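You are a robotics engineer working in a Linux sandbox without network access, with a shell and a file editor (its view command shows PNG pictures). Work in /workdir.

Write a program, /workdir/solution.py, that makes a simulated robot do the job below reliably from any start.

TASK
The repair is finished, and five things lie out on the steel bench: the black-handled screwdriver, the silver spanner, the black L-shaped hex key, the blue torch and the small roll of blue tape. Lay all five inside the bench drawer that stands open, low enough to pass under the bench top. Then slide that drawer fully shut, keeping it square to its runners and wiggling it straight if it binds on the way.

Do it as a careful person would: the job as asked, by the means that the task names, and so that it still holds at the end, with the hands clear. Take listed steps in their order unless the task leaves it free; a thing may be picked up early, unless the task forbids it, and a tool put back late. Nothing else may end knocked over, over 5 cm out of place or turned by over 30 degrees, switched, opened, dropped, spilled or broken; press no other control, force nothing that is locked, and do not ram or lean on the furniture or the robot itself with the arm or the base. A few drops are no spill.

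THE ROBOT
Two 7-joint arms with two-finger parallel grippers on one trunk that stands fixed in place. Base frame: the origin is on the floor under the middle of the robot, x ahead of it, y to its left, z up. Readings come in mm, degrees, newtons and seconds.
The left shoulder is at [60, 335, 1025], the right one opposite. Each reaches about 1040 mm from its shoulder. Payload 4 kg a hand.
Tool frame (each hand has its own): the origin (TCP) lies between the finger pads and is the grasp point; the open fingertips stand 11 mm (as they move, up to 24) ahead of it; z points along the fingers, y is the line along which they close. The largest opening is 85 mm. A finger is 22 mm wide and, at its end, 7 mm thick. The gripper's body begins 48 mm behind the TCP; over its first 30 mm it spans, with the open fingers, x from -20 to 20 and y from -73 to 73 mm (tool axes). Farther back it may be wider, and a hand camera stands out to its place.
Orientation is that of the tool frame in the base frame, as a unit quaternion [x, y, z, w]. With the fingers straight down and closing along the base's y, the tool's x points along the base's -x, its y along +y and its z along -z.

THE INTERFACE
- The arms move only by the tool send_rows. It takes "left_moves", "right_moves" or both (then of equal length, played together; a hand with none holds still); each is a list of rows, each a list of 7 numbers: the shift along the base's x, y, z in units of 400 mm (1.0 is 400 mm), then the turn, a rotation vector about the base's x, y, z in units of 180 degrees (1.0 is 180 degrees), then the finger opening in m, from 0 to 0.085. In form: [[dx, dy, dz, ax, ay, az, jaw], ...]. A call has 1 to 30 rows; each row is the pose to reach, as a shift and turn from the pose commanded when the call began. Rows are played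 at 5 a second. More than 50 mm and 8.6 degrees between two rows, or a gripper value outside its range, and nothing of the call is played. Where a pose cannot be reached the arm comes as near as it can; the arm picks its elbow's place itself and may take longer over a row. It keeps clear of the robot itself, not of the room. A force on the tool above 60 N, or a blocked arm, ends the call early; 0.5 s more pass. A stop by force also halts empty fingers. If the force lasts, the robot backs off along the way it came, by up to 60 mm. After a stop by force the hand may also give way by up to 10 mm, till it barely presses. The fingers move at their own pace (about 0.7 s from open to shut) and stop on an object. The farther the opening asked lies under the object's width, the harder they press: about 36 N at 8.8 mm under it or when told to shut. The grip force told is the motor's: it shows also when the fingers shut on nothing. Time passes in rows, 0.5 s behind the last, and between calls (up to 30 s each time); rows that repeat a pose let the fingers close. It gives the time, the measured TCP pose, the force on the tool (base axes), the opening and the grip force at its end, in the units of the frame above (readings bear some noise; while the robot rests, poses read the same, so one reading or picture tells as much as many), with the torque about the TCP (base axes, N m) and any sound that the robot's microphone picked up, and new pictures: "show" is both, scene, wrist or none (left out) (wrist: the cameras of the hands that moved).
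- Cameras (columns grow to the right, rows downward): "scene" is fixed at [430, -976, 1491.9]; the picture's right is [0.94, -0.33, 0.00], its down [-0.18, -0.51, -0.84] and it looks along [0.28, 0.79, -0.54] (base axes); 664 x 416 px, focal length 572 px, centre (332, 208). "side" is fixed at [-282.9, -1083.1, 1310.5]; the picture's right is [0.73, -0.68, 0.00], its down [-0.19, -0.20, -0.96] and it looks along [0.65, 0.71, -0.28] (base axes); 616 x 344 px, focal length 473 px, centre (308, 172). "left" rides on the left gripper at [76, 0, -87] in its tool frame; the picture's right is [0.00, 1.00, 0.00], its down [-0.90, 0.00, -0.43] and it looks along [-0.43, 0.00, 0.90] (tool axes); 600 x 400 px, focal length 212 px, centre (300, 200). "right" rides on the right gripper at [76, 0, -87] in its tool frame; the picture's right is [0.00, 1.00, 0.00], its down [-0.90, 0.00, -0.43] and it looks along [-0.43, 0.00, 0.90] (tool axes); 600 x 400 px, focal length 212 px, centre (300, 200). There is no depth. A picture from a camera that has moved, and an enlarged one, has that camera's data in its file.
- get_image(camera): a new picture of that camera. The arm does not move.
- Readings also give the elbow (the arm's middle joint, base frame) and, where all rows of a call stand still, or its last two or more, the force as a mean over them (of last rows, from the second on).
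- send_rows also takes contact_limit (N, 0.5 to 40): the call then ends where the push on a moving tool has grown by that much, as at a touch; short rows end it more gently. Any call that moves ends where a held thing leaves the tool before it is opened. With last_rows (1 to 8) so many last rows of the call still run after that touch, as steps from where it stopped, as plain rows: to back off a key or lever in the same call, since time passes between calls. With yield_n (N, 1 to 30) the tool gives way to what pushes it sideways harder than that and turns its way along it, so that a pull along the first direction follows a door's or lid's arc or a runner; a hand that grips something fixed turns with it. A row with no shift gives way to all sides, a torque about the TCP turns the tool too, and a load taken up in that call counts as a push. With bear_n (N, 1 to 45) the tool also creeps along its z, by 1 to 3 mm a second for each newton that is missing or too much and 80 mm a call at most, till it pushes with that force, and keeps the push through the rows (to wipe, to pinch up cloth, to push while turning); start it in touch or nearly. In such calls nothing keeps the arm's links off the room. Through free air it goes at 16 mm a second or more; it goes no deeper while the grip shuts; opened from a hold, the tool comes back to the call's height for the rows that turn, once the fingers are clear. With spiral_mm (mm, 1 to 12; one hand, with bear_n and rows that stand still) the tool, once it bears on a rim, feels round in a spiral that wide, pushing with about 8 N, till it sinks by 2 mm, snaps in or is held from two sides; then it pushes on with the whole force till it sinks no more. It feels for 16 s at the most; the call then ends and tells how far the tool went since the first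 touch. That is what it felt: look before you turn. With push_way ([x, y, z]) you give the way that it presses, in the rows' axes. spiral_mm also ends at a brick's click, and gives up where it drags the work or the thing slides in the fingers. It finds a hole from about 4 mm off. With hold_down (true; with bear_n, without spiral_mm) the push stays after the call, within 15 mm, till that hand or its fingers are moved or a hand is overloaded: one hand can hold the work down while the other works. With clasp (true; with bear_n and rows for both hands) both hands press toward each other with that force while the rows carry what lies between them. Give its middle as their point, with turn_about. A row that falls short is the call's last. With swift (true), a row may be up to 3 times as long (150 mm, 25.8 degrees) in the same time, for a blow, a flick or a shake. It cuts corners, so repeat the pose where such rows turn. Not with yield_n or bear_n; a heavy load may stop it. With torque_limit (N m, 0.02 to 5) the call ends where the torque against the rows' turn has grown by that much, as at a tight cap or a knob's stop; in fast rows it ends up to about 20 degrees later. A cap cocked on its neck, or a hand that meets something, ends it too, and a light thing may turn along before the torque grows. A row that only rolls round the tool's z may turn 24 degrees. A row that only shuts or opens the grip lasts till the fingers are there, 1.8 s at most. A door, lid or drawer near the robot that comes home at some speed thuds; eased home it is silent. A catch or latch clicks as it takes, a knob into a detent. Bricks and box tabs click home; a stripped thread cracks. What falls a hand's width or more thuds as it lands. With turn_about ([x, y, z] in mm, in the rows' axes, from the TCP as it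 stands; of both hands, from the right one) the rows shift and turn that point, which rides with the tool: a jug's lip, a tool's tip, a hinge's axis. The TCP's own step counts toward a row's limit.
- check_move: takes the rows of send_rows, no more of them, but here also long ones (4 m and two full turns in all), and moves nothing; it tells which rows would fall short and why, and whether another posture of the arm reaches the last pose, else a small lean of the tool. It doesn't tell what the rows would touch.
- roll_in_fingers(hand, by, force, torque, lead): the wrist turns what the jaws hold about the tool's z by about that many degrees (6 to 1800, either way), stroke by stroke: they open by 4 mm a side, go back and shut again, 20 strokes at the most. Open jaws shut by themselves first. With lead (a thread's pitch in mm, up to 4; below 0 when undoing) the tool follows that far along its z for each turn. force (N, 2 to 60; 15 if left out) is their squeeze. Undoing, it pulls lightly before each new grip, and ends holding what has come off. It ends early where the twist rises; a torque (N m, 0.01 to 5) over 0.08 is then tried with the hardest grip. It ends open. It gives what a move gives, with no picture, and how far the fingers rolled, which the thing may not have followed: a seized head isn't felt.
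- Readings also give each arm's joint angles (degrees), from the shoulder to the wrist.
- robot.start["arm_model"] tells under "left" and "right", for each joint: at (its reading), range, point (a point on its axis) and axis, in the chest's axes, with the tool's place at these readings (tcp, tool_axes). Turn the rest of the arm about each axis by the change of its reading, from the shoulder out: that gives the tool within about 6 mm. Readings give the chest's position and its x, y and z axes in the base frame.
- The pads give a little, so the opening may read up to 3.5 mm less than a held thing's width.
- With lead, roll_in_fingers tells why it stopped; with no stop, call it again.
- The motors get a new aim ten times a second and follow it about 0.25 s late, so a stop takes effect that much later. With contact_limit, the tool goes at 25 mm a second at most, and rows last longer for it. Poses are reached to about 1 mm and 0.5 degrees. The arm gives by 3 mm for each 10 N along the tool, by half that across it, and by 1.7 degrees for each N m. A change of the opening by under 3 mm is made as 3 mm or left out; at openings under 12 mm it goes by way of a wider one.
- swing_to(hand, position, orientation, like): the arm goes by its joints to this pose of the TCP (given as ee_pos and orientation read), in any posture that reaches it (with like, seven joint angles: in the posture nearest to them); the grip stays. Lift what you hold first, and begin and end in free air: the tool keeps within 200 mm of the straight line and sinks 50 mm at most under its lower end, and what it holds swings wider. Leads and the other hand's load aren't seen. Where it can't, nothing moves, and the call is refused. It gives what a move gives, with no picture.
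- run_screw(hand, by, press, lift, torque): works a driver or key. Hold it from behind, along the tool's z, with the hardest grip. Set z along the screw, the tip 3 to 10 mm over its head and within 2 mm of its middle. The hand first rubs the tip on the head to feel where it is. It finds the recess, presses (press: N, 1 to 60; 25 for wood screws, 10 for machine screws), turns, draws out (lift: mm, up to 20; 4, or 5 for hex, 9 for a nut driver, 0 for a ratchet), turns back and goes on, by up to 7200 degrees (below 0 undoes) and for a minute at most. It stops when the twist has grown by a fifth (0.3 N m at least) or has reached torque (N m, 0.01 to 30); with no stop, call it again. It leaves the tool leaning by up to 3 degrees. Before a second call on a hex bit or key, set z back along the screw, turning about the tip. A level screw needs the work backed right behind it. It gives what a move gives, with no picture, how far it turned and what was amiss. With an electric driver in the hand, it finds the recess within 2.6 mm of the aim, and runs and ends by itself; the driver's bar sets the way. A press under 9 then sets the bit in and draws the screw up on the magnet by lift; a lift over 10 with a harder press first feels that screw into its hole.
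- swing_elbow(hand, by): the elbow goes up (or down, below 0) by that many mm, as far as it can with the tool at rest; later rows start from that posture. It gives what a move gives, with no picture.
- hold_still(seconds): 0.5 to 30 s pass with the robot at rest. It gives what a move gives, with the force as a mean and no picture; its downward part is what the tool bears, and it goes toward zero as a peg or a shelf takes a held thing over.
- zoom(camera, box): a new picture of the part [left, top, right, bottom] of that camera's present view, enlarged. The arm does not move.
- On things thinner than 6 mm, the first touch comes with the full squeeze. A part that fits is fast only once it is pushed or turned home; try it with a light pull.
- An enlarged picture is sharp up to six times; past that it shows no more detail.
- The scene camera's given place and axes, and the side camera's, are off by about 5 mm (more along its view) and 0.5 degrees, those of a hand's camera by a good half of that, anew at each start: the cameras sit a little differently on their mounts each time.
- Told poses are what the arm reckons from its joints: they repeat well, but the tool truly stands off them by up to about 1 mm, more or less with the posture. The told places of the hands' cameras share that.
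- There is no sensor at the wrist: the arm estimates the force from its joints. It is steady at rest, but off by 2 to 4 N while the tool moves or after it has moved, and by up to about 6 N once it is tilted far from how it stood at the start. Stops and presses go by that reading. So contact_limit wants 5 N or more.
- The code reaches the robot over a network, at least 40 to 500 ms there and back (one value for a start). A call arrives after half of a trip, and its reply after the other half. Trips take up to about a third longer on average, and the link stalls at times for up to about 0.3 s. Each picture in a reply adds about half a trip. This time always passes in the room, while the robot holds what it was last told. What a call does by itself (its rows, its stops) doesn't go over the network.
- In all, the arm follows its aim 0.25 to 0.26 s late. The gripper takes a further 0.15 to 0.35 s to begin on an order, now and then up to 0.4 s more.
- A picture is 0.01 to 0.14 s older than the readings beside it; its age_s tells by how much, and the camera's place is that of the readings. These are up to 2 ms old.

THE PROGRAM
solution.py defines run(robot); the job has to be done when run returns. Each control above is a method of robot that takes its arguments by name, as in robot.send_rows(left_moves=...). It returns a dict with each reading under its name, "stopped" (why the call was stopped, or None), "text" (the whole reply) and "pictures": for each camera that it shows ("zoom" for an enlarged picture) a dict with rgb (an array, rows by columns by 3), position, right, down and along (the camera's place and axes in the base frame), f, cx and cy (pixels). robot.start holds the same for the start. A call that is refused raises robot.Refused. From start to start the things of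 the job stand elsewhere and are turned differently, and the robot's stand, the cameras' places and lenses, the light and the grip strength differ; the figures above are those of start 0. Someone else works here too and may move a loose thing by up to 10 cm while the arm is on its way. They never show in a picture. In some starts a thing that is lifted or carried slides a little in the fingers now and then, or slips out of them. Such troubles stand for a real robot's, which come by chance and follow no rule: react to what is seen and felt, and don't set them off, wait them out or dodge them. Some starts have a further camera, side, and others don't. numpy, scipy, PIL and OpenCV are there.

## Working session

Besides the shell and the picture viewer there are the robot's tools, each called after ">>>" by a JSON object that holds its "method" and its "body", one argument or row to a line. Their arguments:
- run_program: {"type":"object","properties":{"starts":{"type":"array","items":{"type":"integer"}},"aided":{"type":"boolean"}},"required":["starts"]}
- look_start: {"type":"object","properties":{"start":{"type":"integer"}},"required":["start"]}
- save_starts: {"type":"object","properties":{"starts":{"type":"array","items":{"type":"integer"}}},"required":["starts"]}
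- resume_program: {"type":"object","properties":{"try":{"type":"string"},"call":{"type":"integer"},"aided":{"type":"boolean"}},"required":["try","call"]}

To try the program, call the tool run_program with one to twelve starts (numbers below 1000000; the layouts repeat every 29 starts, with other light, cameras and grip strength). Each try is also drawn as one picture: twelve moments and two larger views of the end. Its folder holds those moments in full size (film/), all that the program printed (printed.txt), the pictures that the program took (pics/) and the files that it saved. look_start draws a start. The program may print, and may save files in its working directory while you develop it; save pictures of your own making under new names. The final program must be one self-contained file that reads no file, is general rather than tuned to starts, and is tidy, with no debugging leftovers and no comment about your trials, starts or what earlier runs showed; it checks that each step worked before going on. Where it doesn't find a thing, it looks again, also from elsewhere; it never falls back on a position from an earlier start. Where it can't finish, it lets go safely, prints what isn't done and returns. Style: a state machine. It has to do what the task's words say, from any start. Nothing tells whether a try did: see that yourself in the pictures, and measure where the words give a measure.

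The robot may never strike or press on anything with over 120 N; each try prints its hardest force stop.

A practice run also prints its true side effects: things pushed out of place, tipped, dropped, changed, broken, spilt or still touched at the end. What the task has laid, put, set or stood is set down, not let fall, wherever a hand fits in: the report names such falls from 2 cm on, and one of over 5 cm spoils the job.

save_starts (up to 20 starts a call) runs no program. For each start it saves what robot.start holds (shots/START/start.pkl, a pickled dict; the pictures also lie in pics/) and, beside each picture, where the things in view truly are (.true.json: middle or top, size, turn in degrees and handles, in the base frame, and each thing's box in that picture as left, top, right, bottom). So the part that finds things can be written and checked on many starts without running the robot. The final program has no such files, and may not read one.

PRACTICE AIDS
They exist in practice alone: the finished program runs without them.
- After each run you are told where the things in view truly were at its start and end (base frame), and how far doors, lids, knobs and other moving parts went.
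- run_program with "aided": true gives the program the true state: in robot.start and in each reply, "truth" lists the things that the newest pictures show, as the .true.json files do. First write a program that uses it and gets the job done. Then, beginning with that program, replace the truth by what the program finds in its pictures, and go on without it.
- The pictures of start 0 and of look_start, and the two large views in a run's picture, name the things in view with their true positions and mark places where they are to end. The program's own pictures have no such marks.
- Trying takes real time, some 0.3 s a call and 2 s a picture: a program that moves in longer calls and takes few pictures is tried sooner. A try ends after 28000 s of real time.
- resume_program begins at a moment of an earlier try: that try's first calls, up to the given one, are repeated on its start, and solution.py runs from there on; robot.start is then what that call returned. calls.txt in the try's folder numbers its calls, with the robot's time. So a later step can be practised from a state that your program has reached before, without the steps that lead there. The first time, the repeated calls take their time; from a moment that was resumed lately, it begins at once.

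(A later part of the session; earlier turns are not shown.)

>>> {"method": "run_program", "body": {
  "starts": [1095,1096,1097,1098,1099,1100,1101,1102,1103,1104,1105,1106]
}}

```text
start 1095: the program ran to its end; ended at 477 s after 192 calls; force stops 0; side effects: none; picture: runs/056_start1095/film.png
truly, at the start (base frame, mm): hex key middle [678.0, -353.0, 803.0], turned -21.0 degrees; inside of the right bench drawer top [570.0, -48.0, 639.0], turned -90.0 degrees; cross screwdriver middle [605.0, 389.0, 815.0], turned 109.0 degrees; spanner middle [624.0, -154.0, 804.0], turned -129.0 degrees; insulating tape middle [977.0, 121.0, 809.0], turned 156.0 degrees; torch middle [797.0, -255.0, 822.0], turned 100.0 degrees; right bench drawer middle [468.0, -48.0, 673.0], slid to 260.0 (shut 0.0, open 340.0)
truly, at the end (base frame, mm): hex key middle [763.0, -189.0, 642.0], turned -90.0 degrees; cross screwdriver middle [696.0, -133.0, 654.0], turned 89.0 degrees; spanner middle [746.0, -35.0, 643.0], turned -89.0 degrees; insulating tape middle [741.0, 102.0, 648.0], turned 79.0 degrees; torch middle [686.0, 63.0, 661.0], turned -75.0 degrees; right bench drawer middle [728.0, -48.0, 673.0], slid to 0.0 (shut 0.0, open 340.0)
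truly, parts that move: right bench drawer slides from 0 (shut) to 340 (open) mm: 260 at the start, 0 to 260 on the way, 0 at the end; left bench drawer slides from 0 (shut) to 340 (open) mm: 0 at the start, 0 to 0 on the way, 0 at the end
All five things are in the drawer and it is shut.

start 1096: the program ran to its end; ended at 509 s after 203 calls; force stops 0; side effects: none; picture: runs/056_start1096/film.png
truly, at the start (base frame, mm): hex key middle [810.0, -380.0, 803.0], turned 2.0 degrees; inside of the right bench drawer top [570.0, -48.0, 639.0], turned -90.0 degrees; cross screwdriver middle [719.0, 244.0, 815.0], turned -32.0 degrees; spanner middle [591.0, -73.0, 804.0], turned 103.0 degrees; insulating tape middle [655.0, 96.0, 809.0], turned 24.0 degrees; torch middle [738.0, -68.0, 822.0], turned 143.0 degrees; right bench drawer middle [468.0, -48.0, 673.0], slid to 260.0 (shut 0.0, open 340.0)
truly, at the end (base frame, mm): hex key middle [732.0, -188.0, 642.0], turned 90.0 degrees; cross screwdriver middle [693.0, -144.0, 654.0], turned -89.0 degrees; spanner middle [747.0, -27.0, 643.0], turned 91.0 degrees; insulating tape middle [736.0, 104.0, 648.0], turned -50.0 degrees; torch middle [681.0, 41.0, 661.0], turned 106.0 degrees; right bench drawer middle [728.0, -48.0, 673.0], slid to 0.0 (shut 0.0, open 340.0)
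truly, parts that move: right bench drawer slides from 0 (shut) to 340 (open) mm: 260 at the start, 0 to 260.7 on the way, 0 at the end; tare button slides from 0 (shut) to 2 (open) mm: -0 at the start, -0 to -0 on the way, -0 at the end; left bench drawer slides from 0 (shut) to 340 (open) mm: 0 at the start, 0 to 0 on the way, 0 at the end
All five things are in the drawer and it is shut.

start 1097: the program ran to its end; ended at 440 s after 198 calls; force stops 0; side effects: none; picture: runs/056_start1097/film.png
truly, at the start (base frame, mm): hex key middle [751.0, -185.0, 803.0], turned 172.0 degrees; inside of the right bench drawer top [470.0, -48.0, 639.0], turned -90.0 degrees; cross screwdriver middle [584.0, 286.0, 815.0], turned 54.0 degrees; spanner middle [507.0, -134.0, 804.0], turned 84.0 degrees; insulating tape middle [859.0, 185.0, 809.0], turned 170.0 degrees; torch middle [843.0, -4.0, 822.0], turned 151.0 degrees; right bench drawer middle [368.0, -48.0, 673.0], slid to 260.0 (shut 0.0, open 340.0)
truly, at the end (base frame, mm): hex key middle [664.0, -189.0, 642.0], turned -90.0 degrees; cross screwdriver middle [599.0, -141.0, 654.0], turned -88.0 degrees; spanner middle [647.0, -28.0, 643.0], turned 91.0 degrees; insulating tape middle [658.0, 110.0, 648.0], turned -126.0 degrees; torch middle [593.0, 70.0, 661.0], turned -89.0 degrees; right bench drawer middle [628.0, -48.0, 673.0], slid to 0.0 (shut 0.0, open 340.0)
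truly, parts that move: right bench drawer slides from 0 (shut) to 340 (open) mm: 260 at the start, -0 to 260 on the way, 0 at the end; left bench drawer slides from 0 (shut) to 340 (open) mm: 0 at the start, 0 to 0 on the way, 0 at the end; tare button slides from 0 (shut) to 2 (open) mm: -0 at the start, -0 to -0 on the way, -0 at the end
The hex key slipped out of the fingers.
All five things are in the drawer and it is shut.

start 1098: the program ran to its end; ended at 448 s after 176 calls; force stops 0; side effects: none; picture: runs/056_start1098/film.png
truly, at the start (base frame, mm): hex key middle [754.0, -327.0, 803.0], turned 75.0 degrees; inside of the right bench drawer top [670.0, -48.0, 639.0], turned -90.0 degrees; cross screwdriver middle [796.0, 348.0, 815.0], turned 67.0 degrees; spanner middle [745.0, 141.0, 804.0], turned -99.0 degrees; insulating tape middle [831.0, -27.0, 809.0], turned -129.0 degrees; torch middle [1020.0, -180.0, 822.0], turned -178.0 degrees; right bench drawer middle [568.0, -48.0, 673.0], slid to 260.0 (shut 0.0, open 340.0)
truly, at the end (base frame, mm): hex key middle [866.0, 99.0, 642.0], turned -91.0 degrees; cross screwdriver middle [802.0, 39.0, 654.0], turned -90.0 degrees; spanner middle [846.0, -66.0, 643.0], turned -90.0 degrees; insulating tape middle [854.0, -201.0, 648.0], turned 176.0 degrees; torch middle [789.0, -169.0, 661.0], turned 89.0 degrees; right bench drawer middle [828.0, -48.0, 673.0], slid to 0.1 (shut 0.0, open 340.0)
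truly, parts that move: right bench drawer slides from 0 (shut) to 340 (open) mm: 260 at the start, 0 to 260 on the way, 0.1 at the end
All five things are in the drawer and it is shut.

start 1099: the program ran to its end; ended at 426 s after 183 calls; force stops 0; side effects: none; picture: runs/056_start1099/film.png
truly, at the start (base frame, mm): hex key middle [811.0, -95.0, 803.0], turned 125.0 degrees; inside of the right bench drawer top [620.0, 2.0, 639.0], turned -90.0 degrees; cross screwdriver middle [769.0, 305.0, 815.0], turned 128.0 degrees; spanner middle [682.0, -257.0, 804.0], turned 38.0 degrees; insulating tape middle [866.0, 130.0, 809.0], turned 6.0 degrees; torch middle [956.0, -168.0, 822.0], turned 166.0 degrees; right bench drawer middle [518.0, 2.0, 673.0], slid to 260.0 (shut 0.0, open 340.0)
truly, at the end (base frame, mm): hex key middle [777.0, -138.0, 642.0], turned 90.0 degrees; cross screwdriver middle [747.0, 93.0, 654.0], turned 90.0 degrees; spanner middle [793.0, 106.0, 643.0], turned 91.0 degrees; insulating tape middle [803.0, -36.0, 648.0], turned -25.0 degrees; torch middle [735.0, -107.0, 661.0], turned -91.0 degrees; right bench drawer middle [778.0, 2.0, 673.0], slid to 0.0 (shut 0.0, open 340.0)
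truly, parts that move: right bench drawer slides from 0 (shut) to 340 (open) mm: 260 at the start, 0 to 261.2 on the way, 0 at the end
All five things are in the drawer and it is shut.

start 1100: the program ran to its end; ended at 330 s after 150 calls; force stops 0; side effects: none; picture: runs/056_start1100/film.png
truly, at the start (base frame, mm): hex key middle [456.0, -672.0, 803.0], turned 23.0 degrees; inside of the right bench drawer top [546.0, -472.0, 639.0], turned -135.0 degrees; cross screwdriver middle [848.0, -421.0, 815.0], turned -31.0 degrees; spanner middle [675.0, -664.0, 804.0], turned 178.0 degrees; insulating tape middle [582.0, -561.0, 809.0], turned -165.0 degrees; torch middle [546.0, -850.0, 822.0], turned -150.0 degrees; right bench drawer middle [474.0, -400.0, 673.0], slid to 260.0 (shut 0.0, open 340.0)
truly, at the end (base frame, mm): hex key middle [564.0, -690.0, 642.0], turned 45.0 degrees; cross screwdriver middle [702.0, -488.0, 654.0], turned 46.0 degrees; spanner middle [683.0, -588.0, 643.0], turned -134.0 degrees; insulating tape middle [781.0, -491.0, 648.0], turned -120.0 degrees; torch middle [554.0, -633.0, 661.0], turned -136.0 degrees; right bench drawer middle [658.0, -584.0, 673.0], slid to -0.0 (shut 0.0, open 340.0)
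truly, parts that move: right bench drawer slides from 0 (shut) to 340 (open) mm: 260 at the start, -0 to 260.1 on the way, -0 at the end
All five things are in the drawer and it is shut.

start 1101: the program ran to its end; ended at 346 s after 155 calls; force stops 0; side effects: none; picture: runs/056_start1101/film.png
truly, at the start (base frame, mm): hex key middle [565.0, -255.0, 803.0], turned -29.0 degrees; inside of the right bench drawer top [470.0, -48.0, 639.0], turned -90.0 degrees; cross screwdriver middle [518.0, 322.0, 815.0], turned -51.0 degrees; spanner middle [679.0, -100.0, 804.0], turned 72.0 degrees; insulating tape middle [564.0, 112.0, 809.0], turned 165.0 degrees; torch middle [759.0, -296.0, 822.0], turned -161.0 degrees; right bench drawer middle [368.0, -48.0, 673.0], slid to 260.0 (shut 0.0, open 340.0)
truly, at the end (base frame, mm): hex key middle [662.0, -183.0, 642.0], turned -90.0 degrees; cross screwdriver middle [599.0, -141.0, 654.0], turned -89.0 degrees; spanner middle [643.0, -30.0, 643.0], turned 91.0 degrees; insulating tape middle [640.0, 103.0, 648.0], turned 30.0 degrees; torch middle [590.0, 69.0, 661.0], turned -90.0 degrees; right bench drawer middle [628.0, -48.0, 673.0], slid to 0.0 (shut 0.0, open 340.0)
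truly, parts that move: right bench drawer slides from 0 (shut) to 340 (open) mm: 260 at the start, -0 to 260 on the way, 0 at the end; tare button slides from 0 (shut) to 2 (open) mm: -0 at the start, -0 to -0 on the way, -0 at the end
All five things are in the drawer and it is shut.

start 1102: the program ran to its end; ended at 461 s after 213 calls; force stops 0; side effects: none; picture: runs/056_start1102/film.png
truly, at the start (base frame, mm): hex key middle [772.0, -339.0, 803.0], turned 117.0 degrees; inside of the right bench drawer top [670.0, -48.0, 639.0], turned -90.0 degrees; cross screwdriver middle [900.0, 219.0, 815.0], turned -82.0 degrees; spanner middle [707.0, 35.0, 804.0], turned -60.0 degrees; insulating tape middle [752.0, 197.0, 809.0], turned 30.0 degrees; torch middle [969.0, -189.0, 822.0], turned 165.0 degrees; right bench drawer middle [568.0, -48.0, 673.0], slid to 260.0 (shut 0.0, open 340.0)
truly, at the end (base frame, mm): hex key middle [860.0, -189.0, 642.0], turned -90.0 degrees; cross screwdriver middle [797.0, 36.0, 654.0], turned -89.0 degrees; spanner middle [844.0, -33.0, 643.0], turned -89.0 degrees; insulating tape middle [865.0, 95.0, 648.0], turned 1.0 degrees; torch middle [794.0, -153.0, 661.0], turned -90.0 degrees; right bench drawer middle [828.0, -48.0, 673.0], slid to -0.0 (shut 0.0, open 340.0)
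truly, parts that move: right bench drawer slides from 0 (shut) to 340 (open) mm: 260 at the start, 0 to 260.3 on the way, -0 at the end; left bench drawer slides from 0 (shut) to 340 (open) mm: 0 at the start, 0 to 0 on the way, 0 at the end
All five things are in the drawer and it is shut.

start 1103: the program ran to its end; ended at 436 s after 200 calls; force stops 0; side effects: none; picture: runs/056_start1103/film.png
truly, at the start (base frame, mm): hex key middle [784.0, -236.0, 803.0], turned -94.0 degrees; inside of the right bench drawer top [520.0, 2.0, 639.0], turned -90.0 degrees; cross screwdriver middle [587.0, 334.0, 815.0], turned -3.0 degrees; spanner middle [614.0, -141.0, 804.0], turned 100.0 degrees; insulating tape middle [761.0, 239.0, 809.0], turned -5.0 degrees; torch middle [894.0, -96.0, 822.0], turned 15.0 degrees; right bench drawer middle [418.0, 2.0, 673.0], slid to 260.0 (shut 0.0, open 340.0)
truly, at the end (base frame, mm): hex key middle [712.0, -134.0, 642.0], turned -90.0 degrees; cross screwdriver middle [649.0, -94.0, 654.0], turned -88.0 degrees; spanner middle [697.0, 18.0, 643.0], turned 91.0 degrees; insulating tape middle [696.0, 157.0, 648.0], turned 72.0 degrees; torch middle [644.0, 107.0, 661.0], turned -90.0 degrees; right bench drawer middle [678.0, 2.0, 673.0], slid to 0.1 (shut 0.0, open 340.0)
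truly, parts that move: right bench drawer slides from 0 (shut) to 340 (open) mm: 260 at the start, 0 to 260 on the way, 0.1 at the end; tare button slides from 0 (shut) to 2 (open) mm: -0 at the start, -0 to -0 on the way, -0 at the end; left bench drawer slides from 0 (shut) to 340 (open) mm: 0 at the start, 0 to 0 on the way, 0 at the end
All five things are in the drawer and it is shut.

start 1104: the program ran to its end; ended at 425 s after 197 calls; force stops 0; side effects: none; picture: runs/056_start1104/film.png
truly, at the start (base frame, mm): hex key middle [669.0, -418.0, 803.0], turned -42.0 degrees; inside of the right bench drawer top [570.0, -148.0, 639.0], turned -90.0 degrees; cross screwdriver middle [803.0, 145.0, 815.0], turned 97.0 degrees; spanner middle [661.0, -183.0, 804.0], turned -87.0 degrees; insulating tape middle [812.0, -47.0, 809.0], turned -38.0 degrees; torch middle [930.0, -138.0, 822.0], turned 69.0 degrees; right bench drawer middle [468.0, -148.0, 673.0], slid to 260.0 (shut 0.0, open 340.0)
truly, at the end (base frame, mm): hex key middle [733.0, -286.0, 642.0], turned 90.0 degrees; cross screwdriver middle [688.0, -52.0, 654.0], turned 94.0 degrees; spanner middle [744.0, -45.0, 643.0], turned -89.0 degrees; insulating tape middle [757.0, -184.0, 648.0], turned -98.0 degrees; torch middle [690.0, -266.0, 661.0], turned 90.0 degrees; right bench drawer middle [728.0, -148.0, 673.0], slid to -0.0 (shut 0.0, open 340.0)
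truly, parts that move: right bench drawer slides from 0 (shut) to 340 (open) mm: 260 at the start, 0 to 260 on the way, -0 at the end; left bench drawer slides from 0 (shut) to 340 (open) mm: 0 at the start, 0 to 0 on the way, 0 at the end
All five things are in the drawer and it is shut.

start 1105: the program ran to its end; ended at 440 s after 183 calls; force stops 0; side effects: none; picture: runs/056_start1105/film.png
truly, at the start (base frame, mm): hex key middle [734.0, -258.0, 803.0], turned -117.0 degrees; inside of the right bench drawer top [470.0, -48.0, 639.0], turned -90.0 degrees; cross screwdriver middle [655.0, -14.0, 815.0], turned 11.0 degrees; spanner middle [502.0, -82.0, 804.0], turned 77.0 degrees; insulating tape middle [627.0, 233.0, 809.0], turned -41.0 degrees; torch middle [836.0, -13.0, 822.0], turned -95.0 degrees; right bench drawer middle [368.0, -48.0, 673.0], slid to 260.0 (shut 0.0, open 340.0)
truly, at the end (base frame, mm): hex key middle [663.0, -182.0, 642.0], turned -89.0 degrees; cross screwdriver middle [598.0, -139.0, 654.0], turned -90.0 degrees; spanner middle [648.0, -29.0, 643.0], turned 91.0 degrees; insulating tape middle [658.0, 103.0, 648.0], turned -26.0 degrees; torch middle [602.0, 71.0, 660.0], turned -91.0 degrees; right bench drawer middle [628.0, -48.0, 673.0], slid to 0.0 (shut 0.0, open 340.0)
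truly, parts that move: right bench drawer slides from 0 (shut) to 340 (open) mm: 260 at the start, 0 to 260 on the way, 0 at the end; left bench drawer slides from 0 (shut) to 340 (open) mm: 0 at the start, 0 to 0 on the way, 0 at the end
The tape slipped out of the fingers.
All five things are in the drawer and it is shut.

start 1106: the program ran to its end; ended at 508 s after 209 calls; force stops 0; side effects: none; picture: runs/056_start1106/film.png
truly, at the start (base frame, mm): hex key middle [589.0, -316.0, 803.0], turned 6.0 degrees; inside of the right bench drawer top [520.0, 2.0, 639.0], turned -90.0 degrees; cross screwdriver middle [610.0, 353.0, 815.0], turned 124.0 degrees; spanner middle [620.0, -17.0, 804.0], turned -150.0 degrees; insulating tape middle [765.0, 22.0, 809.0], turned 127.0 degrees; torch middle [809.0, -194.0, 822.0], turned 172.0 degrees; right bench drawer middle [418.0, 2.0, 673.0], slid to 260.0 (shut 0.0, open 340.0)
truly, at the end (base frame, mm): hex key middle [682.0, 142.0, 642.0], turned 89.0 degrees; cross screwdriver middle [646.0, -84.0, 654.0], turned 92.0 degrees; spanner middle [692.0, -17.0, 643.0], turned 91.0 degrees; insulating tape middle [716.0, -142.0, 648.0], turned -165.0 degrees; torch middle [642.0, 118.0, 661.0], turned -91.0 degrees; right bench drawer middle [678.0, 2.0, 673.0], slid to 0.0 (shut 0.0, open 340.0)
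truly, parts that move: right bench drawer slides from 0 (shut) to 340 (open) mm: 260 at the start, -0 to 260 on the way, 0 at the end
All five things are in the drawer and it is shut.
```

```bash
cd /workdir && md5sum solution.py runs/055_start1083/solution.py runs/056_start1106/solution.py && grep -c slipped runs/05[56]_*/printed.txt | awk -F: '{s+=$2; n+=($2>0)} END {print s" slips in "n" of "NR" tries"}' && grep -n "#" solution.py | grep -v -- "-----" | cut -c1-140
```

```text
ca82682207e1424d4034681e92f6a7a4  solution.py
ca82682207e1424d4034681e92f6a7a4  runs/055_start1083/solution.py
ca82682207e1424d4034681e92f6a7a4  runs/056_start1106/solution.py
14 slips in 9 of 24 tries
196:            # The fingers are still closing; their width then tells whether anything is left between them.
285:# Places on the shut drawer along the bench's x; subtract how far it stands open.
289:# Parts of the top that belong to trays and other things which must stay as they are: (x from, y from, y to).
343:# A place to take a thing by: its point, the way the thing runs there, its width, the height of its axis,
344:# and whether it is near enough to the thing's weight to carry it into the drawer.
483:# What the open gripper hides in its own camera, as (right, down) over the focal length.
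793:# The thick, long things share a row along the drawer's front; the others share one by the bench.
1191:# Views of the top: x and y of the spot looked at, the distance, and the camera's side.
1197:VIEWS_AGREE = (24.0, 34.0, 3.0, 9.0)  # in the bench's x, y and yaw, and the drawer's opening
```

View /workdir/runs/055_start1086/film.png

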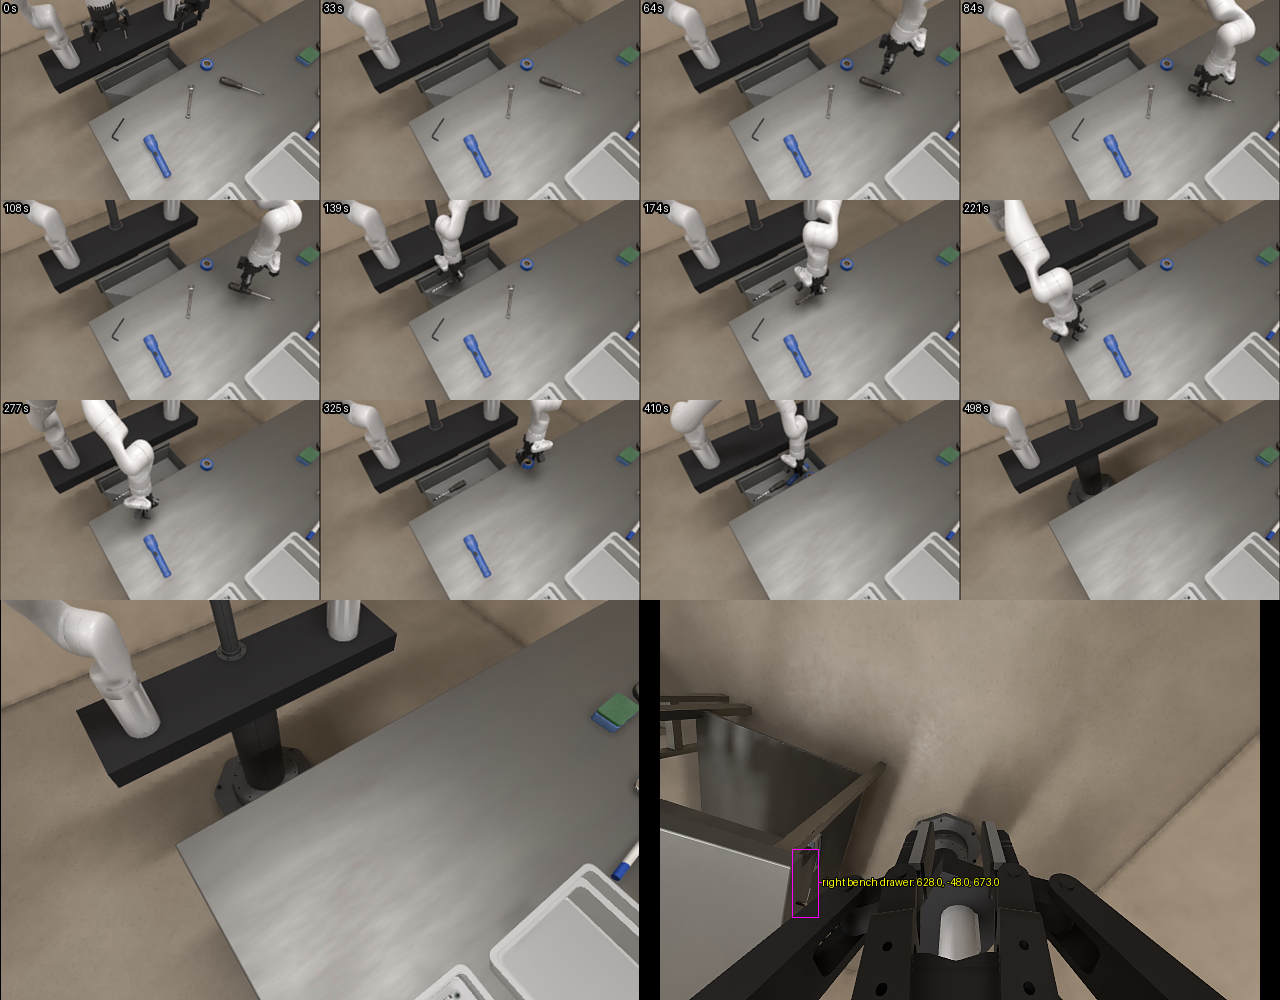

